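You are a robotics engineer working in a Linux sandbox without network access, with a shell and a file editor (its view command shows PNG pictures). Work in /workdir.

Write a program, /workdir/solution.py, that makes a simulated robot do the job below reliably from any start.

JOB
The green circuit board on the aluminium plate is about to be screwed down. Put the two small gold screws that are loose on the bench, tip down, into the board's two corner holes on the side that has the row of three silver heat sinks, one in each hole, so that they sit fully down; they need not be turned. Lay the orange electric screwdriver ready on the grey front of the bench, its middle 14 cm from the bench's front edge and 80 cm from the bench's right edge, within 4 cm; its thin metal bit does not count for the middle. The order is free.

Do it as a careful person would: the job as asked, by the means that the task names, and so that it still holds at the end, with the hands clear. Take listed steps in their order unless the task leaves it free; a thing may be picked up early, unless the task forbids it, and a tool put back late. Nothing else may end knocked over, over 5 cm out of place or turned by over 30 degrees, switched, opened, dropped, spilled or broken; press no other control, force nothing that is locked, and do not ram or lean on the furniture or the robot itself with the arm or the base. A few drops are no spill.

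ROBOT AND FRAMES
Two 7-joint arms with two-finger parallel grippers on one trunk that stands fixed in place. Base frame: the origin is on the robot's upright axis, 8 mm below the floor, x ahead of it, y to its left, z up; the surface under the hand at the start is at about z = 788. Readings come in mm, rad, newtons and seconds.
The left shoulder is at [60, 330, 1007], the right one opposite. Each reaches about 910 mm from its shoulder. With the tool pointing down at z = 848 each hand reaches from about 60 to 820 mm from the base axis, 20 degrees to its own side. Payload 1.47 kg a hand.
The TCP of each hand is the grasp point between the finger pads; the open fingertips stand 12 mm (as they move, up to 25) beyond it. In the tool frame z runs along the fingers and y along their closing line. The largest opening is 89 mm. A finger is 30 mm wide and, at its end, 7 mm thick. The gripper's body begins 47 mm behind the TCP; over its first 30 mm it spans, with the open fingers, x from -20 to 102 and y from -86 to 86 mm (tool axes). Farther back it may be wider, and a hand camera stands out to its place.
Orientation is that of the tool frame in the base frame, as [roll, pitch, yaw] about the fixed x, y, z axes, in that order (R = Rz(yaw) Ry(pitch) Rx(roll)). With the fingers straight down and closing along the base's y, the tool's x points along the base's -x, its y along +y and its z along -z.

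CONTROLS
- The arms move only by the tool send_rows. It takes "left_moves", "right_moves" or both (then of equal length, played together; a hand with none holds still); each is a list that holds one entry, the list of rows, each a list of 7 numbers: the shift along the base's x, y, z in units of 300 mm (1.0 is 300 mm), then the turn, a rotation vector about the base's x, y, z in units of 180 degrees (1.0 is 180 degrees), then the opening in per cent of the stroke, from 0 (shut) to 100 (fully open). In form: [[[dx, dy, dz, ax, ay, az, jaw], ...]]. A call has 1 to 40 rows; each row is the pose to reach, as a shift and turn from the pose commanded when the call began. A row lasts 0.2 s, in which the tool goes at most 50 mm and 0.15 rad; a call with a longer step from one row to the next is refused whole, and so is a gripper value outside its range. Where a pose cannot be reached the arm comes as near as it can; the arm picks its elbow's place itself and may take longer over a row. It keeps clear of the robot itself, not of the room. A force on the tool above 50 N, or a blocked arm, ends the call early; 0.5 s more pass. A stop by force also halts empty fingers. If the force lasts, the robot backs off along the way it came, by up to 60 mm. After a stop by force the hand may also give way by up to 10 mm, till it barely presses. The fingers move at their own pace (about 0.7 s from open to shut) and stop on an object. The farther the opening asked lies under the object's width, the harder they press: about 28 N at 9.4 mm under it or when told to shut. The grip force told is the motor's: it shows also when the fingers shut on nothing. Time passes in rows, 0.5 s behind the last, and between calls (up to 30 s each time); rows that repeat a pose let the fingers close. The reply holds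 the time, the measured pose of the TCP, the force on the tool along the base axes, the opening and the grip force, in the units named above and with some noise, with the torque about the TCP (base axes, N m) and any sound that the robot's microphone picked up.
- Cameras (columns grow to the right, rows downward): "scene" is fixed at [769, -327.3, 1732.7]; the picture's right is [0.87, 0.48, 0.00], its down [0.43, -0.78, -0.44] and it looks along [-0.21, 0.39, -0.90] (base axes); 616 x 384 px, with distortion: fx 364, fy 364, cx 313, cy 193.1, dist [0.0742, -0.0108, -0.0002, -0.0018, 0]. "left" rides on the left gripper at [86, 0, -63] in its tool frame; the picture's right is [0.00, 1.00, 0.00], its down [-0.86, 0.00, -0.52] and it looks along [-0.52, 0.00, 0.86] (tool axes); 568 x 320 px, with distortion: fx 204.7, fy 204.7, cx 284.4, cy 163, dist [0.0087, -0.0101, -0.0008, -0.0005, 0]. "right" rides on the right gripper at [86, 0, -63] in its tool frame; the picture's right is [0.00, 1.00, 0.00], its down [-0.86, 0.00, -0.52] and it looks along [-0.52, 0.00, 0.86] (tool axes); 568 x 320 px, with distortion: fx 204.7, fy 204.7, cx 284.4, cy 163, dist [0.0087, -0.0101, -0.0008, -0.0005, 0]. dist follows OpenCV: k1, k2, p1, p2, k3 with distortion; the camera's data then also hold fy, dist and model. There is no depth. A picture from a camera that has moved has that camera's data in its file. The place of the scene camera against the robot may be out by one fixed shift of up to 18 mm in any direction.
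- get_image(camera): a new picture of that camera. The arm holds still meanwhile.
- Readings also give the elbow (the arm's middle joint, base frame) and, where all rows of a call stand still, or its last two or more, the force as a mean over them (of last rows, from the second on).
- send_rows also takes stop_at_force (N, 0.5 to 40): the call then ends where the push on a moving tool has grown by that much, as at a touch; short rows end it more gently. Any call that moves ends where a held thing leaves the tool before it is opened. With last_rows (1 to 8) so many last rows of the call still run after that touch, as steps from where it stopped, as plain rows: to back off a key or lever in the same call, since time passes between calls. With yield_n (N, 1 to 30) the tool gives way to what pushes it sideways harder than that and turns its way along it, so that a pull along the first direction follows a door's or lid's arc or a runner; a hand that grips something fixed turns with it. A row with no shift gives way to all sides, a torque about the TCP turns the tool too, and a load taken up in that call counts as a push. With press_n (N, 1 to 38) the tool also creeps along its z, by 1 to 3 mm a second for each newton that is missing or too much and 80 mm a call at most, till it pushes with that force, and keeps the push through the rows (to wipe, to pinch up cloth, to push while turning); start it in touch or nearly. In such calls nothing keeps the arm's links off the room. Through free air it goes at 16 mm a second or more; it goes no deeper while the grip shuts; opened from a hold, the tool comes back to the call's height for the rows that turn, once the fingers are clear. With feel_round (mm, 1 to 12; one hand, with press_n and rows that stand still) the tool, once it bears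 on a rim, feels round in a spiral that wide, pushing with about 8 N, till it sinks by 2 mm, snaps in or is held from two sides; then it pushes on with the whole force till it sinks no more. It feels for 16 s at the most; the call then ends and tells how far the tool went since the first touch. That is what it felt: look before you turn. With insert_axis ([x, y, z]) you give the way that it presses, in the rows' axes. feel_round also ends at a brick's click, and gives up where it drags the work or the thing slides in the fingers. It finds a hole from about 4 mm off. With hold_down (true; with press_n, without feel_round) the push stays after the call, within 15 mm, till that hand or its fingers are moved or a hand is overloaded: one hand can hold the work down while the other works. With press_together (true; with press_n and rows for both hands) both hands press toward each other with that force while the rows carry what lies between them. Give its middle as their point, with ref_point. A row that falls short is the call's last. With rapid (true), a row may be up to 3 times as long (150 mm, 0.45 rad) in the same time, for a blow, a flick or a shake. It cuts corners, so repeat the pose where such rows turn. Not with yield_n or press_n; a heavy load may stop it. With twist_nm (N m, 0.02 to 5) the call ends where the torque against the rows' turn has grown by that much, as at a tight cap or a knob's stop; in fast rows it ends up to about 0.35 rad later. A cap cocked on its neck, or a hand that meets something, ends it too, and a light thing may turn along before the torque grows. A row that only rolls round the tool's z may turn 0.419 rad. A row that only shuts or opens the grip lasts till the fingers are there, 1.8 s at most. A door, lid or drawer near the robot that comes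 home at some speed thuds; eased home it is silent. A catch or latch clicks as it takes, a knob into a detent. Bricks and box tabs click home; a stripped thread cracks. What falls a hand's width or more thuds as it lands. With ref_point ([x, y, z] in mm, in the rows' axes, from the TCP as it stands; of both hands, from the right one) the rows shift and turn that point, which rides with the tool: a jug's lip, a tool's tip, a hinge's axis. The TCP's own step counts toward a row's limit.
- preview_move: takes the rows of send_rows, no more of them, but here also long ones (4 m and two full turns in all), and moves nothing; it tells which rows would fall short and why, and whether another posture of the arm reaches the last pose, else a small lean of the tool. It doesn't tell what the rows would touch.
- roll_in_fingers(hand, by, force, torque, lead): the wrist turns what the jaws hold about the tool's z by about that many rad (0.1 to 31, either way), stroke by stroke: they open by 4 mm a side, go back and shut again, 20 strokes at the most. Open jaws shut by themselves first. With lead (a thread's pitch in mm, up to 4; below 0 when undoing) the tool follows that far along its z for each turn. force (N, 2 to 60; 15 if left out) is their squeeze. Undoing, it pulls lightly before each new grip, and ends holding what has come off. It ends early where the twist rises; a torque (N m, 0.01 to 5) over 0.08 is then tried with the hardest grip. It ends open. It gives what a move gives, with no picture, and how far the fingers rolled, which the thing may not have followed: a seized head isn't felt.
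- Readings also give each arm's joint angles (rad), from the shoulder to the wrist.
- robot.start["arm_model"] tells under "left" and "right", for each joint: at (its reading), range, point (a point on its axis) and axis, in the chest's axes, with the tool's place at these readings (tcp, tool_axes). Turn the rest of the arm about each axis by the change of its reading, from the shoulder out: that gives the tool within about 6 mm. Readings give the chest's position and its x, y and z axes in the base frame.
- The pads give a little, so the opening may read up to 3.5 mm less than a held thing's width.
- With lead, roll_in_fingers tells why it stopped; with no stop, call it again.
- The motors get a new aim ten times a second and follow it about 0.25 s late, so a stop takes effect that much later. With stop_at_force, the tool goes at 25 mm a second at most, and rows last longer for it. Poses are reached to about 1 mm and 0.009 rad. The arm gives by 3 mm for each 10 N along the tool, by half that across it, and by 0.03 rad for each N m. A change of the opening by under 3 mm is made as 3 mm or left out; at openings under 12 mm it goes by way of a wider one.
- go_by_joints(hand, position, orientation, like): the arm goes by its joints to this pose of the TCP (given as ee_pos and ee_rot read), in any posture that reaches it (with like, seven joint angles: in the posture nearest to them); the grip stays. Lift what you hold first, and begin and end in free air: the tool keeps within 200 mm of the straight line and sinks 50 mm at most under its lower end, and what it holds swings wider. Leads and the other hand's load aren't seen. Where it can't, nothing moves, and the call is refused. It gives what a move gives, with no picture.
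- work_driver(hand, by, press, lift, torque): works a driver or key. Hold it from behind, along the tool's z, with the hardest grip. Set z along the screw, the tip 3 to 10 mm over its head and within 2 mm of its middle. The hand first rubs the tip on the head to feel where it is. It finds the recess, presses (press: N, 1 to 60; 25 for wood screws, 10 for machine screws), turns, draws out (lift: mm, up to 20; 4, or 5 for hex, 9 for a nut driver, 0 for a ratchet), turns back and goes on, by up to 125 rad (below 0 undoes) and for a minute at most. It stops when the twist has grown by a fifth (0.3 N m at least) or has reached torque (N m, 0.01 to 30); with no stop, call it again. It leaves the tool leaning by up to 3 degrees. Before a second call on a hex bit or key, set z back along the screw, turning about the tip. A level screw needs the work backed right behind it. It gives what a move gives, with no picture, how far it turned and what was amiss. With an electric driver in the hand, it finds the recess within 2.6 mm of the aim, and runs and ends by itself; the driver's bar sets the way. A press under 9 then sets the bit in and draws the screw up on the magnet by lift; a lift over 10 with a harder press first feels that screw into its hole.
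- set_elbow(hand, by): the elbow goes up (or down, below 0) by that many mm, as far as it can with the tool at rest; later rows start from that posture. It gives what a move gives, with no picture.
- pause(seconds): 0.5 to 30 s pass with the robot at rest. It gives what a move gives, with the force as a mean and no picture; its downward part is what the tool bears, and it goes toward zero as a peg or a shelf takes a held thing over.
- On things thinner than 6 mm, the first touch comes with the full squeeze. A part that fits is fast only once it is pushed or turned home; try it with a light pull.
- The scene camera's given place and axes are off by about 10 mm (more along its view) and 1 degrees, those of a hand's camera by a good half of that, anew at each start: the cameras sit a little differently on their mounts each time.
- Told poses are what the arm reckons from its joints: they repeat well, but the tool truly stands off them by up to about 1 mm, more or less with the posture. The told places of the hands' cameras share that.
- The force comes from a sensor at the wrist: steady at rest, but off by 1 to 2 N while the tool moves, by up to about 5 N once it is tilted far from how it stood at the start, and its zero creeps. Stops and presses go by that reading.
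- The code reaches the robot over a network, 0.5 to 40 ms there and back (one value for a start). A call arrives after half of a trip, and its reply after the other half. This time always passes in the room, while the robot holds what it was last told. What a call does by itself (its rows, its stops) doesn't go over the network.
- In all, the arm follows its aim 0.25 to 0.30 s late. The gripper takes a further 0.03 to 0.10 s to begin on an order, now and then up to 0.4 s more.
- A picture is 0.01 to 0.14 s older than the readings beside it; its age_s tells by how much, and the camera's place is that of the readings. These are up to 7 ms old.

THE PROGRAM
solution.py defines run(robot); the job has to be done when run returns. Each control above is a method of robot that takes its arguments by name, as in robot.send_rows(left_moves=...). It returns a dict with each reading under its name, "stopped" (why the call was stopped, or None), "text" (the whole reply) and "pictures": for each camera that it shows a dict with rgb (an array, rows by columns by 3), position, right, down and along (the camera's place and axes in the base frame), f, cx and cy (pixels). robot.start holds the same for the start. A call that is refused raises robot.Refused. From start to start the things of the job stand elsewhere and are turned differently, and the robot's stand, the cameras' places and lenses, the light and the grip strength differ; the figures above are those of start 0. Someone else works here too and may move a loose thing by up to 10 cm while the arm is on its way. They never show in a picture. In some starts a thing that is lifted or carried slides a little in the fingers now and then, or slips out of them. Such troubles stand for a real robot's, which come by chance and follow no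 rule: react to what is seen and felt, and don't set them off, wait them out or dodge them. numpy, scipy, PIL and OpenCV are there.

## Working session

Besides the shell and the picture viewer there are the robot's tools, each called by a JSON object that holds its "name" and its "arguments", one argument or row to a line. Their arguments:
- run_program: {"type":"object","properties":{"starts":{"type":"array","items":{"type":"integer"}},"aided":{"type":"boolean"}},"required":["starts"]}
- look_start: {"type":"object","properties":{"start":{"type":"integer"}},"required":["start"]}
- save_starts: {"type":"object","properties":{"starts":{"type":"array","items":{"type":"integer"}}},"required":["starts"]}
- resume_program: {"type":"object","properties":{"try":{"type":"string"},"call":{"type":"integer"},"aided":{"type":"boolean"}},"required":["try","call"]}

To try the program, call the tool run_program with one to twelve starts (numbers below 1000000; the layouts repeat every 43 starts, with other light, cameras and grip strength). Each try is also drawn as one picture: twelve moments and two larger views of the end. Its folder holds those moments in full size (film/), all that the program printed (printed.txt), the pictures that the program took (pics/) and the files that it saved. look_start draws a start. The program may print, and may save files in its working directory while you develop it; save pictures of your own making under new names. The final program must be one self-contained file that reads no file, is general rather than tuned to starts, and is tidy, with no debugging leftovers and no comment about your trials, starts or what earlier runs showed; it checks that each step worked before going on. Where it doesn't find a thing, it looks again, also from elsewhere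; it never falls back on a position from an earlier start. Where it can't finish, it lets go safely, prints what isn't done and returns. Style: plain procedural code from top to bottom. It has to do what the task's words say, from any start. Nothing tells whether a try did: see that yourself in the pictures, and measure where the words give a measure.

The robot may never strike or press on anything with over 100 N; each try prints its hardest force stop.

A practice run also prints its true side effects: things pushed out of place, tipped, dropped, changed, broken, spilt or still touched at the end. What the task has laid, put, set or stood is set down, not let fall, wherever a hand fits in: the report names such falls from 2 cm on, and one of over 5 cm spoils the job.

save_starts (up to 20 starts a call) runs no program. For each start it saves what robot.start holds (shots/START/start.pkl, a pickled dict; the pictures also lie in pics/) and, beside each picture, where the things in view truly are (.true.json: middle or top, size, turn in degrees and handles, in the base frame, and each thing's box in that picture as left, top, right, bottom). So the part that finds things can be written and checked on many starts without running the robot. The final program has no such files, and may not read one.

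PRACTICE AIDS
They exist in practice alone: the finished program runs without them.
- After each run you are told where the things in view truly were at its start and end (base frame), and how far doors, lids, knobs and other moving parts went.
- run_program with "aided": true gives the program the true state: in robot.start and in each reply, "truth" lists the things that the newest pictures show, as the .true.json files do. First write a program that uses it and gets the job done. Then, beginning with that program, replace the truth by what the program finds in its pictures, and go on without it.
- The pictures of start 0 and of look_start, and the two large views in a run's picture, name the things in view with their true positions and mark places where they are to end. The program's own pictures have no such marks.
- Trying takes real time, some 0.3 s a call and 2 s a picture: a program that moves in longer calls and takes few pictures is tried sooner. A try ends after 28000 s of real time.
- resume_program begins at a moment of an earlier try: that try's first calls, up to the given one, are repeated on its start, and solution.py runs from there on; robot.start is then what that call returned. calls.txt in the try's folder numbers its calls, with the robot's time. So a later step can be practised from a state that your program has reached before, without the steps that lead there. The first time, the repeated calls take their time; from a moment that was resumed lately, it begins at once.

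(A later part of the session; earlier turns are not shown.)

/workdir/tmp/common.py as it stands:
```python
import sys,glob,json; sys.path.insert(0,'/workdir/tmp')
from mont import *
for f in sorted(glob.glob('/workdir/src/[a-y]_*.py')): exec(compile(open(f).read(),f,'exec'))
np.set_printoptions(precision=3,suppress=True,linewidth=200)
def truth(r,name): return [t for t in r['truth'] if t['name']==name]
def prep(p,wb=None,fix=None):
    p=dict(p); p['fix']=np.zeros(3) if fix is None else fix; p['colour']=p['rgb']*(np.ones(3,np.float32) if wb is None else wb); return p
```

{"name": "run_program", "arguments": {
  "starts": [43,46,47,50,51,54,55,56,58,60,61,62],
  "aided": true
}}

```text
start 43: the program ran to its end; ended at 308 s after 231 calls; force stops 0; side effects: none; picture: runs/027_start43/film.png
truly, at the start (base frame, mm): near left screw hole top [707.0, 196.0, 795.0], turned -94.0 degrees; near right screw hole top [704.0, 29.0, 795.0], turned -94.0 degrees; electric screwdriver middle [589.0, -227.0, 808.0], turned -95.0 degrees; grey bench front top [480.0, 275.0, 786.0], turned -94.0 degrees; direction switch middle [586.0, -223.0, 832.0], slid to 0.0 (shut 0.0, open 9.0); torque ring middle [596.0, -126.0, 808.0], turned to -0.0 degrees (shut -60.0, open 60.0); screwdriver bit middle [600.0, -85.0, 808.0], turned to -0.0 degrees (shut 0.0, open 360.0); screwdriver trigger middle [616.0, -183.0, 808.0], turned to -0.0 degrees (shut 0.0, open 6.0)
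truly, at the end (base frame, mm): board screw middle [707.0, 196.0, 794.0], turned -95.0 degrees; near left screw hole top [707.0, 196.0, 795.0], turned -94.0 degrees; board screw middle [704.0, 29.0, 794.0], turned -120.0 degrees; near right screw hole top [704.0, 29.0, 795.0], turned -94.0 degrees; electric screwdriver middle [472.0, 3.0, 808.0], turned -94.0 degrees; grey bench front top [480.0, 275.0, 786.0], turned -94.0 degrees; screwdriver bit middle [478.0, 145.0, 808.0], turned to -0.0 degrees (shut 0.0, open 360.0); bright blue parts bin middle [683.0, 505.0, 809.0], turned -96.0 degrees
truly, parts that move: direction switch slides from 0 (shut) to 9 (open) mm: 0 at the start, 0 to 0 on the way, 0 at the end; torque ring turns from -60 (shut) to 60 (open) degrees: -0 at the start, -0 to -0 on the way, 0 at the end; screwdriver bit turns from 0 (shut) to 360 (open) degrees: -0 at the start, -0 to -0 on the way, -0 at the end; screwdriver trigger turns from 0 (shut) to 6 (open) degrees: -0 at the start, -0 to -0 on the way, -0 at the end; air screwdriver bit turns from 0 (shut) to 360 (open) degrees: 0 at the start, 0 to 0 on the way, 0 at the end; air screwdriver lever turns from 0 (shut) to 6 (open) degrees: -0 at the start, -0 to -0 on the way, -0 at the end

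start 46: the program ran to its end; ended at 340 s after 250 calls; force stops 0; side effects: none; picture: runs/027_start46/film.png
truly, at the start (base frame, mm): near left screw hole top [658.0, 315.0, 782.0], turned -85.0 degrees; near right screw hole top [682.0, 150.0, 782.0], turned -85.0 degrees; electric screwdriver middle [657.0, -109.0, 794.0], turned -136.0 degrees; grey bench front top [421.0, 356.0, 773.0], turned -85.0 degrees; direction switch middle [658.0, -104.0, 819.0], slid to 0.0 (shut 0.0, open 9.0); screwdriver trigger middle [706.0, -92.0, 794.0], turned to -0.0 degrees (shut 0.0, open 6.0); torque ring middle [727.0, -36.0, 794.0], turned to 0.0 degrees (shut -60.0, open 60.0); screwdriver bit middle [756.0, -8.0, 794.0], turned to -0.0 degrees (shut 0.0, open 360.0); air screwdriver bit middle [769.0, 18.0, 781.0], turned to 0.0 degrees (shut 0.0, open 360.0); power board middle [742.0, 243.0, 812.0], turned -82.0 degrees; aluminium chassis plate middle [764.0, 222.0, 820.0], turned -82.0 degrees
truly, at the end (base frame, mm): board screw middle [658.0, 316.0, 781.0], turned -85.0 degrees; near left screw hole top [658.0, 315.0, 782.0], turned -85.0 degrees; board screw middle [682.0, 150.0, 781.0], turned -87.0 degrees; near right screw hole top [682.0, 150.0, 782.0], turned -85.0 degrees; electric screwdriver middle [458.0, 89.0, 794.0], turned -85.0 degrees; grey bench front top [421.0, 356.0, 773.0], turned -85.0 degrees; screwdriver bit middle [443.0, 231.0, 794.0], turned to 0.0 degrees (shut 0.0, open 360.0); torque ring middle [447.0, 189.0, 794.0], turned to 0.0 degrees (shut -60.0, open 60.0); bright blue parts bin middle [583.0, 616.0, 795.0], turned -87.0 degrees; screwdriver trigger middle [476.0, 138.0, 794.0], turned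 to -0.0 degrees (shut 0.0, open 6.0)
truly, parts that move: direction switch slides from 0 (shut) to 9 (open) mm: 0 at the start, 0 to 0 on the way, 0 at the end; screwdriver trigger turns from 0 (shut) to 6 (open) degrees: -0 at the start, -0 to -0 on the way, -0 at the end; torque ring turns from -60 (shut) to 60 (open) degrees: 0 at the start, 0 to 0 on the way, 0 at the end; screwdriver bit turns from 0 (shut) to 360 (open) degrees: -0 at the start, -0 to -0 on the way, 0 at the end; air screwdriver bit turns from 0 (shut) to 360 (open) degrees: 0 at the start, 0 to 0 on the way, 0 at the end; air screwdriver lever turns from 0 (shut) to 6 (open) degrees: -0 at the start, -0 to -0 on the way, -0 at the end

start 47: the program ran to its end; ended at 392 s after 290 calls; force stops 0; side effects: none; picture: runs/027_start47/film.png
truly, at the start (base frame, mm): near left screw hole top [683.0, 65.0, 785.0], turned -94.0 degrees; board screw middle [486.0, 0.0, 774.0], turned -94.0 degrees; near right screw hole top [681.0, -102.0, 785.0], turned -94.0 degrees; electric screwdriver middle [608.0, -370.0, 798.0], turned -98.0 degrees; grey bench front top [455.0, 142.0, 776.0], turned -94.0 degrees; direction switch middle [605.0, -366.0, 822.0], slid to 0.0 (shut 0.0, open 9.0); torque ring middle [619.0, -270.0, 798.0], turned to -0.0 degrees (shut -60.0, open 60.0); screwdriver trigger middle [636.0, -327.0, 798.0], turned to -0.0 degrees (shut 0.0, open 6.0); screwdriver bit middle [624.0, -229.0, 798.0], turned to -0.0 degrees (shut 0.0, open 360.0); air screwdriver bit middle [746.0, -246.0, 784.0], turned to 0.0 degrees (shut 0.0, open 360.0); coiled air hose middle [887.0, -359.0, 1035.0]; small panel lug middle [815.0, -342.0, 778.0], turned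 -174.0 degrees; sensor lead middle [823.0, -210.0, 791.0]; sensor lead middle [824.0, -206.0, 791.0]; aluminium chassis plate middle [773.0, -44.0, 823.0], turned -91.0 degrees; thermistor wire middle [824.0, -129.0, 831.0]
truly, at the end (base frame, mm): board screw middle [683.0, 65.0, 784.0], turned -113.0 degrees; near left screw hole top [683.0, 65.0, 785.0], turned -94.0 degrees; board screw middle [681.0, -102.0, 784.0], turned -89.0 degrees; near right screw hole top [681.0, -102.0, 785.0], turned -94.0 degrees; electric screwdriver middle [455.0, -121.0, 798.0], turned -93.0 degrees; grey bench front top [455.0, 142.0, 776.0], turned -94.0 degrees; bright blue parts bin middle [656.0, 374.0, 799.0], turned -96.0 degrees
truly, parts that move: direction switch slides from 0 (shut) to 9 (open) mm: 0 at the start, 0 to 0 on the way, 0 at the end; torque ring turns from -60 (shut) to 60 (open) degrees: -0 at the start, -0 to -0 on the way, 0 at the end; screwdriver trigger turns from 0 (shut) to 6 (open) degrees: -0 at the start, -0 to -0 on the way, -0 at the end; screwdriver bit turns from 0 (shut) to 360 (open) degrees: -0 at the start, -0 to -0 on the way, -0 at the end; air screwdriver bit turns from 0 (shut) to 360 (open) degrees: 0 at the start, 0 to 0 on the way, 0 at the end; air screwdriver lever turns from 0 (shut) to 6 (open) degrees: -0 at the start, -0 to -0 on the way, -0 at the end

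start 50: the program ran to its end; ended at 351 s after 271 calls; force stops 0; side effects: none; picture: runs/027_start50/film.png
truly, at the start (base frame, mm): near left screw hole top [604.0, 231.0, 785.0], turned -89.0 degrees; near right screw hole top [616.0, 65.0, 785.0], turned -89.0 degrees; electric screwdriver middle [488.0, -92.0, 797.0], turned -105.0 degrees; grey bench front top [371.0, 289.0, 775.0], turned -89.0 degrees; direction switch middle [486.0, -88.0, 821.0], slid to 0.0 (shut 0.0, open 9.0); screwdriver trigger middle [521.0, -53.0, 797.0], turned to -0.0 degrees (shut 0.0, open 6.0); torque ring middle [510.0, 6.0, 797.0], turned to -0.0 degrees (shut -60.0, open 60.0); screwdriver bit middle [521.0, 46.0, 797.0], turned to -0.0 degrees (shut 0.0, open 360.0); air screwdriver bit middle [692.0, -74.0, 784.0], turned to 0.0 degrees (shut 0.0, open 360.0); aluminium chassis plate middle [703.0, 130.0, 823.0], turned -86.0 degrees; coiled air hose middle [842.0, -175.0, 1035.0]; power board middle [682.0, 153.0, 815.0], turned -86.0 degrees; thermistor wire middle [761.0, 49.0, 831.0]; bright blue parts bin middle [552.0, 537.0, 798.0], turned -91.0 degrees; sensor lead middle [767.0, -32.0, 791.0]; sensor lead middle [767.0, -28.0, 791.0]
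truly, at the end (base frame, mm): board screw middle [604.0, 231.0, 784.0], turned -95.0 degrees; near left screw hole top [604.0, 231.0, 785.0], turned -89.0 degrees; board screw middle [616.0, 65.0, 784.0], turned -65.0 degrees; near right screw hole top [616.0, 65.0, 785.0], turned -89.0 degrees; electric screwdriver middle [391.0, 20.0, 797.0], turned -89.0 degrees; grey bench front top [371.0, 289.0, 775.0], turned -89.0 degrees; bright blue parts bin middle [552.0, 537.0, 798.0], turned -91.0 degrees; screwdriver bit middle [386.0, 162.0, 797.0], turned to 0.0 degrees (shut 0.0, open 360.0); dark blue parts bin middle [627.0, 532.0, 795.0], turned -90.0 degrees; torque ring middle [386.0, 121.0, 797.0], turned to -0.0 degrees (shut -60.0, open 60.0); screwdriver cord middle [655.0, -489.0, 781.0]
truly, parts that move: direction switch slides from 0 (shut) to 9 (open) mm: 0 at the start, 0 to 0 on the way, 0 at the end; screwdriver trigger turns from 0 (shut) to 6 (open) degrees: -0 at the start, -0 to -0 on the way, -0 at the end; torque ring turns from -60 (shut) to 60 (open) degrees: -0 at the start, -0 to -0 on the way, -0 at the end; screwdriver bit turns from 0 (shut) to 360 (open) degrees: -0 at the start, -0 to -0 on the way, 0 at the end; air screwdriver bit turns from 0 (shut) to 360 (open) degrees: 0 at the start, 0 to 0 on the way, 0 at the end

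start 51: the program ran to its end; ended at 392 s after 280 calls; force stops 0; side effects: none; picture: runs/027_start51/film.png
truly, at the start (base frame, mm): near left screw hole top [621.0, 102.0, 784.0], turned -89.0 degrees; near right screw hole top [634.0, -65.0, 784.0], turned -89.0 degrees; electric screwdriver middle [578.0, -342.0, 797.0], turned -118.0 degrees; grey bench front top [388.0, 159.0, 775.0], turned -89.0 degrees; direction switch middle [577.0, -337.0, 821.0], slid to 0.0 (shut 0.0, open 9.0); torque ring middle [622.0, -251.0, 797.0], turned to -0.0 degrees (shut -60.0, open 60.0); screwdriver trigger middle [619.0, -310.0, 797.0], turned to -0.0 degrees (shut 0.0, open 6.0); screwdriver bit middle [641.0, -214.0, 797.0], turned to -0.0 degrees (shut 0.0, open 360.0); power board middle [700.0, 24.0, 814.0], turned -86.0 degrees; air screwdriver bit middle [710.0, -203.0, 783.0], turned to 0.0 degrees (shut 0.0, open 360.0)
truly, at the end (base frame, mm): board screw middle [621.0, 102.0, 783.0], turned -91.0 degrees; near left screw hole top [621.0, 102.0, 784.0], turned -89.0 degrees; board screw middle [634.0, -65.0, 783.0], turned -91.0 degrees; near right screw hole top [634.0, -65.0, 784.0], turned -89.0 degrees; electric screwdriver middle [408.0, -109.0, 797.0], turned -90.0 degrees; grey bench front top [388.0, 159.0, 775.0], turned -89.0 degrees; bright blue parts bin middle [568.0, 407.0, 798.0], turned -91.0 degrees; dark blue parts bin middle [643.0, 403.0, 795.0], turned -90.0 degrees
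truly, parts that move: direction switch slides from 0 (shut) to 9 (open) mm: 0 at the start, 0 to 0 on the way, 0 at the end; torque ring turns from -60 (shut) to 60 (open) degrees: -0 at the start, -0 to -0 on the way, -0 at the end; screwdriver trigger turns from 0 (shut) to 6 (open) degrees: -0 at the start, -0 to -0 on the way, -0 at the end; screwdriver bit turns from 0 (shut) to 360 (open) degrees: -0 at the start, -0 to -0 on the way, 0 at the end; air screwdriver bit turns from 0 (shut) to 360 (open) degrees: 0 at the start, 0 to 0 on the way, 0 at the end; air screwdriver lever turns from 0 (shut) to 6 (open) degrees: -0 at the start, -0 to -0 on the way, -0 at the end

start 54: the program ran to its end; ended at 327 s after 246 calls; force stops 0; side effects: none; picture: runs/027_start54/film.png
truly, at the start (base frame, mm): near left screw hole top [724.0, 84.0, 783.0], turned -91.0 degrees; near right screw hole top [729.0, -83.0, 783.0], turned -91.0 degrees; electric screwdriver middle [699.0, -343.0, 795.0], turned -57.0 degrees; grey bench front top [493.0, 151.0, 774.0], turned -91.0 degrees; screwdriver bit middle [618.0, -226.0, 795.0], turned to -0.0 degrees (shut 0.0, open 360.0); torque ring middle [641.0, -260.0, 795.0], turned to -0.0 degrees (shut -60.0, open 60.0); screwdriver trigger middle [692.0, -291.0, 795.0], turned to -0.0 degrees (shut 0.0, open 6.0)
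truly, at the end (base frame, mm): board screw middle [724.0, 85.0, 782.0], turned -106.0 degrees; near left screw hole top [724.0, 84.0, 783.0], turned -91.0 degrees; board screw middle [729.0, -83.0, 782.0], turned -95.0 degrees; near right screw hole top [729.0, -83.0, 783.0], turned -91.0 degrees; electric screwdriver middle [497.0, -118.0, 795.0], turned -91.0 degrees; grey bench front top [493.0, 151.0, 774.0], turned -91.0 degrees; direction switch middle [494.0, -114.0, 820.0], slid to 0.0 (shut 0.0, open 9.0); bright blue parts bin middle [683.0, 392.0, 796.0], turned -93.0 degrees
truly, parts that move: screwdriver bit turns from 0 (shut) to 360 (open) degrees: -0 at the start, -0 to -0 on the way, 0 at the end; torque ring turns from -60 (shut) to 60 (open) degrees: -0 at the start, -0 to -0 on the way, -0 at the end; screwdriver trigger turns from 0 (shut) to 6 (open) degrees: -0 at the start, -0 to -0 on the way, -0 at the end; air screwdriver bit turns from 0 (shut) to 360 (open) degrees: 0 at the start, 0 to 0 on the way, 0 at the end; direction switch slides from 0 (shut) to 9 (open) mm: 0 at the start, 0 to 0 on the way, 0 at the end; air screwdriver lever turns from 0 (shut) to 6 (open) degrees: -0 at the start, -0 to -0 on the way, -0 at the end

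start 55: the program ran to its end; ended at 333 s after 244 calls; force stops 0; side effects: none; picture: runs/027_start55/film.png
truly, at the start (base frame, mm): near left screw hole top [698.0, 113.0, 780.0], turned -93.0 degrees; near right screw hole top [697.0, -54.0, 780.0], turned -93.0 degrees; electric screwdriver middle [594.0, -306.0, 792.0], turned -135.0 degrees; grey bench front top [469.0, 187.0, 770.0], turned -93.0 degrees; direction switch middle [595.0, -301.0, 817.0], slid to 0.0 (shut 0.0, open 9.0); screwdriver trigger middle [643.0, -288.0, 792.0], turned to -0.0 degrees (shut 0.0, open 6.0); torque ring middle [663.0, -232.0, 792.0], turned to 0.0 degrees (shut -60.0, open 60.0); screwdriver bit middle [693.0, -203.0, 792.0], turned to -0.0 degrees (shut 0.0, open 360.0); air screwdriver bit middle [764.0, -198.0, 779.0], turned to 0.0 degrees (shut 0.0, open 360.0)
truly, at the end (base frame, mm): board screw middle [698.0, 113.0, 779.0], turned -99.0 degrees; near left screw hole top [698.0, 113.0, 780.0], turned -93.0 degrees; board screw middle [698.0, -54.0, 779.0], turned -89.0 degrees; near right screw hole top [697.0, -54.0, 780.0], turned -93.0 degrees; electric screwdriver middle [463.0, -83.0, 792.0], turned -94.0 degrees; grey bench front top [469.0, 187.0, 770.0], turned -93.0 degrees; bright blue parts bin middle [667.0, 421.0, 793.0], turned -95.0 degrees
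truly, parts that move: direction switch slides from 0 (shut) to 9 (open) mm: 0 at the start, 0 to 0 on the way, 0 at the end; screwdriver trigger turns from 0 (shut) to 6 (open) degrees: -0 at the start, -0 to -0 on the way, -0 at the end; torque ring turns from -60 (shut) to 60 (open) degrees: 0 at the start, 0 to 0 on the way, -0 at the end; screwdriver bit turns from 0 (shut) to 360 (open) degrees: -0 at the start, -0 to -0 on the way, 0 at the end; air screwdriver bit turns from 0 (shut) to 360 (open) degrees: 0 at the start, 0 to 0 on the way, 0 at the end; air screwdriver lever turns from 0 (shut) to 6 (open) degrees: -0 at the start, -0 to -0 on the way, -0 at the end

start 56: the program ran to its end; ended at 509 s after 472 calls; force stops 0; side effects: none; picture: runs/027_start56/film.png
truly, at the start (base frame, mm): board screw middle [466.0, 224.0, 770.0], turned -85.0 degrees; near left screw hole top [665.0, 149.0, 781.0], turned -85.0 degrees; board screw middle [481.0, 55.0, 770.0], turned -85.0 degrees; near right screw hole top [689.0, -16.0, 781.0], turned -85.0 degrees; electric screwdriver middle [648.0, -283.0, 794.0], turned -114.0 degrees; grey bench front top [429.0, 191.0, 772.0], turned -85.0 degrees; direction switch middle [647.0, -278.0, 818.0], slid to 0.0 (shut 0.0, open 9.0); torque ring middle [686.0, -190.0, 794.0], turned to -0.0 degrees (shut -60.0, open 60.0); screwdriver trigger middle [687.0, -250.0, 794.0], turned to -0.0 degrees (shut 0.0, open 6.0); screwdriver bit middle [703.0, -152.0, 794.0], turned to -0.0 degrees (shut 0.0, open 360.0); air screwdriver bit middle [774.0, -149.0, 780.0], turned to 0.0 degrees (shut 0.0, open 360.0); bright blue parts bin middle [592.0, 451.0, 795.0], turned -87.0 degrees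; aluminium chassis plate middle [771.0, 55.0, 819.0], turned -82.0 degrees; dark blue parts bin middle [667.0, 451.0, 792.0], turned -86.0 degrees; power board middle [749.0, 76.0, 811.0], turned -82.0 degrees
truly, at the end (base frame, mm): board screw middle [665.0, 149.0, 780.0], turned -81.0 degrees; near left screw hole top [665.0, 149.0, 781.0], turned -85.0 degrees; near right screw hole top [689.0, -16.0, 781.0], turned -85.0 degrees; electric screwdriver middle [464.0, -76.0, 794.0], turned -85.0 degrees; grey bench front top [429.0, 191.0, 772.0], turned -85.0 degrees; bright blue parts bin middle [592.0, 451.0, 795.0], turned -87.0 degrees; dark blue parts bin middle [667.0, 451.0, 792.0], turned -86.0 degrees
truly, parts that move: direction switch slides from 0 (shut) to 9 (open) mm: 0 at the start, 0 to 0 on the way, 0 at the end; torque ring turns from -60 (shut) to 60 (open) degrees: -0 at the start, -0 to -0 on the way, 0 at the end; screwdriver trigger turns from 0 (shut) to 6 (open) degrees: -0 at the start, -0 to -0 on the way, -0 at the end; screwdriver bit turns from 0 (shut) to 360 (open) degrees: -0 at the start, -0 to -0 on the way, -0 at the end; air screwdriver bit turns from 0 (shut) to 360 (open) degrees: 0 at the start, 0 to 0 on the way, 0 at the end; air screwdriver lever turns from 0 (shut) to 6 (open) degrees: -0 at the start, -0 to -0 on the way, -0 at the end
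Not done: the screw for the right corner hole (no row of holes is to be seen before three heat sinks).

start 58: the program ran to its end; ended at 358 s after 250 calls; force stops 0; side effects: none; picture: runs/027_start58/film.png
truly, at the start (base frame, mm): near left screw hole top [719.0, 99.0, 795.0], turned -97.0 degrees; near right screw hole top [707.0, -67.0, 795.0], turned -97.0 degrees; electric screwdriver middle [578.0, -277.0, 808.0], turned -168.0 degrees; grey bench front top [496.0, 189.0, 786.0], turned -97.0 degrees; direction switch middle [582.0, -273.0, 832.0], slid to 0.0 (shut 0.0, open 9.0); screwdriver trigger middle [629.0, -289.0, 808.0], turned to -0.0 degrees (shut 0.0, open 6.0); bright blue parts bin middle [709.0, 409.0, 809.0], turned -99.0 degrees; torque ring middle [677.0, -253.0, 808.0], turned to 0.0 degrees (shut -60.0, open 60.0); screwdriver bit middle [717.0, -244.0, 808.0], turned to -0.0 degrees (shut 0.0, open 360.0); dark blue parts bin middle [783.0, 394.0, 806.0], turned -98.0 degrees; air screwdriver bit middle [764.0, -215.0, 794.0], turned to 0.0 degrees (shut 0.0, open 360.0); power board middle [785.0, 11.0, 825.0], turned -94.0 degrees; dark green screw box middle [861.0, 360.0, 812.0], turned -99.0 degrees
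truly, at the end (base frame, mm): board screw middle [719.0, 100.0, 794.0], turned -130.0 degrees; near left screw hole top [719.0, 99.0, 795.0], turned -97.0 degrees; board screw middle [707.0, -68.0, 794.0], turned -99.0 degrees; near right screw hole top [707.0, -67.0, 795.0], turned -97.0 degrees; electric screwdriver middle [473.0, -78.0, 808.0], turned -97.0 degrees; grey bench front top [496.0, 189.0, 786.0], turned -97.0 degrees
truly, parts that move: direction switch slides from 0 (shut) to 9 (open) mm: 0 at the start, 0 to 0 on the way, 0 at the end; screwdriver trigger turns from 0 (shut) to 6 (open) degrees: -0 at the start, -0 to -0 on the way, -0 at the end; torque ring turns from -60 (shut) to 60 (open) degrees: 0 at the start, 0 to 0 on the way, 0 at the end; screwdriver bit turns from 0 (shut) to 360 (open) degrees: -0 at the start, -0 to -0 on the way, -0 at the end; air screwdriver bit turns from 0 (shut) to 360 (open) degrees: 0 at the start, 0 to 0 on the way, 0 at the end; air screwdriver lever turns from 0 (shut) to 6 (open) degrees: -0 at the start, -0 to -0 on the way, -0 at the end

start 60: the program ran to its end; ended at 342 s after 250 calls; force stops 0; side effects: none; picture: runs/027_start60/film.png
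truly, at the start (base frame, mm): near left screw hole top [660.0, 120.0, 780.0], turned -92.0 degrees; near right screw hole top [663.0, -47.0, 780.0], turned -92.0 degrees; electric screwdriver middle [608.0, -303.0, 792.0], turned -132.0 degrees; grey bench front top [430.0, 190.0, 771.0], turned -92.0 degrees; direction switch middle [608.0, -298.0, 817.0], slid to 0.0 (shut 0.0, open 9.0); torque ring middle [673.0, -226.0, 792.0], turned to -0.0 degrees (shut -60.0, open 60.0); screwdriver trigger middle [656.0, -283.0, 792.0], turned to -0.0 degrees (shut 0.0, open 6.0); screwdriver bit middle [701.0, -196.0, 792.0], turned to -0.0 degrees (shut 0.0, open 360.0); bright blue parts bin middle [624.0, 428.0, 793.0], turned -94.0 degrees; power board middle [734.0, 38.0, 810.0], turned -89.0 degrees; air screwdriver bit middle [732.0, -189.0, 779.0], turned to 0.0 degrees (shut 0.0, open 360.0); dark blue parts bin middle [699.0, 419.0, 790.0], turned -93.0 degrees; aluminium chassis plate middle [753.0, 14.0, 818.0], turned -89.0 degrees
truly, at the end (base frame, mm): board screw middle [660.0, 120.0, 779.0], turned -106.0 degrees; near left screw hole top [660.0, 120.0, 780.0], turned -92.0 degrees; board screw middle [663.0, -47.0, 779.0], turned -85.0 degrees; near right screw hole top [663.0, -47.0, 780.0], turned -92.0 degrees; electric screwdriver middle [433.0, -80.0, 792.0], turned -92.0 degrees; grey bench front top [430.0, 190.0, 771.0], turned -92.0 degrees; bright blue parts bin middle [624.0, 428.0, 793.0], turned -94.0 degrees
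truly, parts that move: direction switch slides from 0 (shut) to 9 (open) mm: 0 at the start, 0 to 0 on the way, 0 at the end; torque ring turns from -60 (shut) to 60 (open) degrees: -0 at the start, -0 to -0 on the way, -0 at the end; screwdriver trigger turns from 0 (shut) to 6 (open) degrees: -0 at the start, -0 to -0 on the way, -0 at the end; screwdriver bit turns from 0 (shut) to 360 (open) degrees: -0 at the start, -0 to -0 on the way, 0 at the end; air screwdriver bit turns from 0 (shut) to 360 (open) degrees: 0 at the start, 0 to 0 on the way, 0 at the end; air screwdriver lever turns from 0 (shut) to 6 (open) degrees: -0 at the start, -0 to -0 on the way, -0 at the end

start 61: the program ran to its end; ended at 330 s after 246 calls; force stops 0; side effects: none; picture: runs/027_start61/film.png
truly, at the start (base frame, mm): near left screw hole top [645.0, 234.0, 792.0], turned -90.0 degrees; near right screw hole top [653.0, 67.0, 792.0], turned -90.0 degrees; electric screwdriver middle [543.0, -140.0, 804.0], turned -85.0 degrees; grey bench front top [414.0, 298.0, 782.0], turned -90.0 degrees; direction switch middle [540.0, -136.0, 829.0], slid to 0.0 (shut 0.0, open 9.0); torque ring middle [531.0, -40.0, 804.0], turned to -0.0 degrees (shut -60.0, open 60.0); screwdriver bit middle [528.0, 2.0, 804.0], turned to -0.0 degrees (shut 0.0, open 360.0); screwdriver trigger middle [561.0, -91.0, 804.0], turned to -0.0 degrees (shut 0.0, open 6.0); power board middle [722.0, 154.0, 822.0], turned -87.0 degrees; air screwdriver bit middle [726.0, -73.0, 791.0], turned to 0.0 degrees (shut 0.0, open 360.0)
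truly, at the end (base frame, mm): board screw middle [645.0, 234.0, 791.0], turned -119.0 degrees; near left screw hole top [645.0, 234.0, 792.0], turned -90.0 degrees; board screw middle [653.0, 67.0, 791.0], turned -127.0 degrees; near right screw hole top [653.0, 67.0, 792.0], turned -90.0 degrees; electric screwdriver middle [426.0, 26.0, 804.0], turned -90.0 degrees; grey bench front top [414.0, 298.0, 782.0], turned -90.0 degrees; bright blue parts bin middle [601.0, 541.0, 805.0], turned -92.0 degrees; screwdriver bit middle [424.0, 168.0, 804.0], turned to -0.0 degrees (shut 0.0, open 360.0); torque ring middle [423.0, 127.0, 804.0], turned to 0.0 degrees (shut -60.0, open 60.0); screwdriver cord middle [674.0, -490.0, 788.0]; dark blue parts bin middle [676.0, 535.0, 802.0], turned -92.0 degrees
truly, parts that move: direction switch slides from 0 (shut) to 9 (open) mm: 0 at the start, 0 to 0 on the way, 0 at the end; torque ring turns from -60 (shut) to 60 (open) degrees: -0 at the start, -0 to -0 on the way, 0 at the end; screwdriver bit turns from 0 (shut) to 360 (open) degrees: -0 at the start, -0 to -0 on the way, -0 at the end; screwdriver trigger turns from 0 (shut) to 6 (open) degrees: -0 at the start, -0 to -0 on the way, -0 at the end; air screwdriver bit turns from 0 (shut) to 360 (open) degrees: 0 at the start, 0 to 0 on the way, 0 at the end; air screwdriver lever turns from 0 (shut) to 6 (open) degrees: -0 at the start, -0 to -0 on the way, -0 at the end

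start 62: the program ran to its end; ended at 316 s after 237 calls; force stops 0; side effects: none; picture: runs/027_start62/film.png
truly, at the start (base frame, mm): near left screw hole top [605.0, 52.0, 792.0], turned -93.0 degrees; board screw middle [410.0, -17.0, 782.0], turned -93.0 degrees; near right screw hole top [607.0, -115.0, 792.0], turned -93.0 degrees; electric screwdriver middle [520.0, -382.0, 805.0], turned -122.0 degrees; grey bench front top [376.0, 125.0, 783.0], turned -93.0 degrees; direction switch middle [519.0, -377.0, 829.0], slid to 0.0 (shut 0.0, open 9.0); torque ring middle [571.0, -295.0, 805.0], turned to -0.0 degrees (shut -60.0, open 60.0); screwdriver trigger middle [564.0, -354.0, 805.0], turned to -0.0 degrees (shut 0.0, open 6.0); screwdriver bit middle [593.0, -260.0, 805.0], turned to -0.0 degrees (shut 0.0, open 360.0); power board middle [678.0, -31.0, 822.0], turned -90.0 degrees; bright blue parts bin middle [573.0, 361.0, 806.0], turned -95.0 degrees; dark blue parts bin middle [647.0, 351.0, 803.0], turned -94.0 degrees; air screwdriver bit middle [674.0, -258.0, 791.0], turned to 0.0 degrees (shut 0.0, open 360.0); aluminium chassis plate middle [697.0, -55.0, 831.0], turned -90.0 degrees; dark green screw box middle [728.0, 323.0, 809.0], turned -94.0 degrees; coiled air hose middle [817.0, -368.0, 1043.0]
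truly, at the end (base frame, mm): board screw middle [605.0, 52.0, 792.0], turned -91.0 degrees; near left screw hole top [605.0, 52.0, 792.0], turned -93.0 degrees; board screw middle [607.0, -115.0, 792.0], turned -100.0 degrees; near right screw hole top [607.0, -115.0, 792.0], turned -93.0 degrees; electric screwdriver middle [372.0, -147.0, 805.0], turned -93.0 degrees; grey bench front top [376.0, 125.0, 783.0], turned -93.0 degrees; bright blue parts bin middle [573.0, 361.0, 806.0], turned -95.0 degrees; dark blue parts bin middle [647.0, 351.0, 803.0], turned -94.0 degrees; screwdriver trigger middle [396.0, -101.0, 805.0], turned to -0.0 degrees (shut 0.0, open 6.0); screwdriver cord middle [604.0, -672.0, 788.0]
truly, parts that move: direction switch slides from 0 (shut) to 9 (open) mm: 0 at the start, 0 to 0 on the way, 0 at the end; torque ring turns from -60 (shut) to 60 (open) degrees: -0 at the start, -0 to -0 on the way, -0 at the end; screwdriver trigger turns from 0 (shut) to 6 (open) degrees: -0 at the start, -0 to -0 on the way, -0 at the end; screwdriver bit turns from 0 (shut) to 360 (open) degrees: -0 at the start, -0 to -0 on the way, 0 at the end; air screwdriver bit turns from 0 (shut) to 360 (open) degrees: 0 at the start, 0 to 0 on the way, 0 at the end; air screwdriver lever turns from 0 (shut) to 6 (open) degrees: -0 at the start, -0 to -0 on the way, -0 at the end
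```

```bash
cd /workdir && python3 tmp/sum.py 027
```

```text
43: t=308 [0 0 -1]t0 [0 0 -1]t0 drv [9 8 0]t0 goal [6 5] slide [0.5,0.3] feel [2.3,2.2] seats 2
46: t=340 [0 1 -1]t0 [0 0 -1]t0 drv [10 11 -1]t0 goal [7 7] slide [0.6,0.3] feel [2.0,2.4] seats 2
47: t=392 [0 0 -1]t0 [0 0 -1]t0 drv [15 17 0]t0 goal [11 17] slide [0.1,0.3] feel [4.6,2.4,2.2] seats 2
     [105] TROUBLE the screw isn't tip down
50: t=351 [0 0 -1]t0 [0 0 -1]t0 drv [13 11 0]t0 goal [9 9] slide [0.3,0.2] feel [2.3,1.7] seats 2
51: t=392 [0 0 -1]t0 [0 0 -1]t0 drv [12 12 0]t0 goal [9 8] slide [0.4,0.2] feel [2.2,2.3] seats 2
54: t=327 [0 1 -1]t0 [0 0 -1]t0 drv [7 11 -1]t0 goal [4 10] slide [0.2,0.5] feel [2.1,2.1] seats 2
55: t=333 [0 0 -1]t0 [1 0 -1]t0 drv [6 10 0]t0 goal [2 8] slide [0.2,0.6] feel [2.3,1.9] seats 2
56: t=509 [0 0 -1]t0 none drv [9 11 0]t0 goal [6 13] slide [0.6] feel [2.2] seats 1
     [126] TROUBLE the hole isn't where it was seen
     [144] TROUBLE no row of holes is to be seen before three heat sinks
     [158] TROUBLE no row of holes is to be seen before three heat sinks
     [172] TROUBLE no row of holes is to be seen before three heat sinks
     [186] TROUBLE no row of holes is to be seen before three heat sinks
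     [203] TROUBLE no row of holes is to be seen before three heat sinks
     [217] TROUBLE no row of holes is to be seen before three heat sinks
     [234] TROUBLE no row of holes is to be seen before three heat sinks
     [251] TROUBLE no row of holes is to be seen before three heat sinks
     [265] TROUBLE no row of holes is to be seen before three heat sinks
     [337] TROUBLE no row of holes is to be seen before three heat sinks
     [351] TROUBLE no row of holes is to be seen before three heat sinks
     [365] TROUBLE no row of holes is to be seen before three heat sinks
     [379] TROUBLE no row of holes is to be seen before three heat sinks
     [393] TROUBLE no row of holes is to be seen before three heat sinks
     [407] TROUBLE no row of holes is to be seen before three heat sinks
     [421] TROUBLE no row of holes is to be seen before three heat sinks
     [438] TROUBLE no row of holes is to be seen before three heat sinks
     [452] TROUBLE no row of holes is to be seen before three heat sinks
     [469] TROUBLE no row of holes is to be seen before three heat sinks
58: t=358 [0 1 -1]t0 [0 -1 -1]t0 drv [7 12 0]t0 goal [6 11] slide [0.2,0.3] feel [2.0,2.2] seats 2
60: t=342 [0 0 -1]t0 [0 0 -1]t0 drv [10 10 -1]t0 goal [7 8] slide [0.0,0.8] feel [2.1,2.0] seats 2
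61: t=330 [0 0 -1]t0 [0 0 -1]t0 drv [12 8 0]t0 goal [10 5] slide [0.2,0.2] feel [2.2,2.1] seats 2
62: t=316 [0 0 0]t0 [0 0 0]t0 drv [6 8 0]t0 goal [2 6] slide [0.4,0.4] feel [2.3,2.1] seats 2
```

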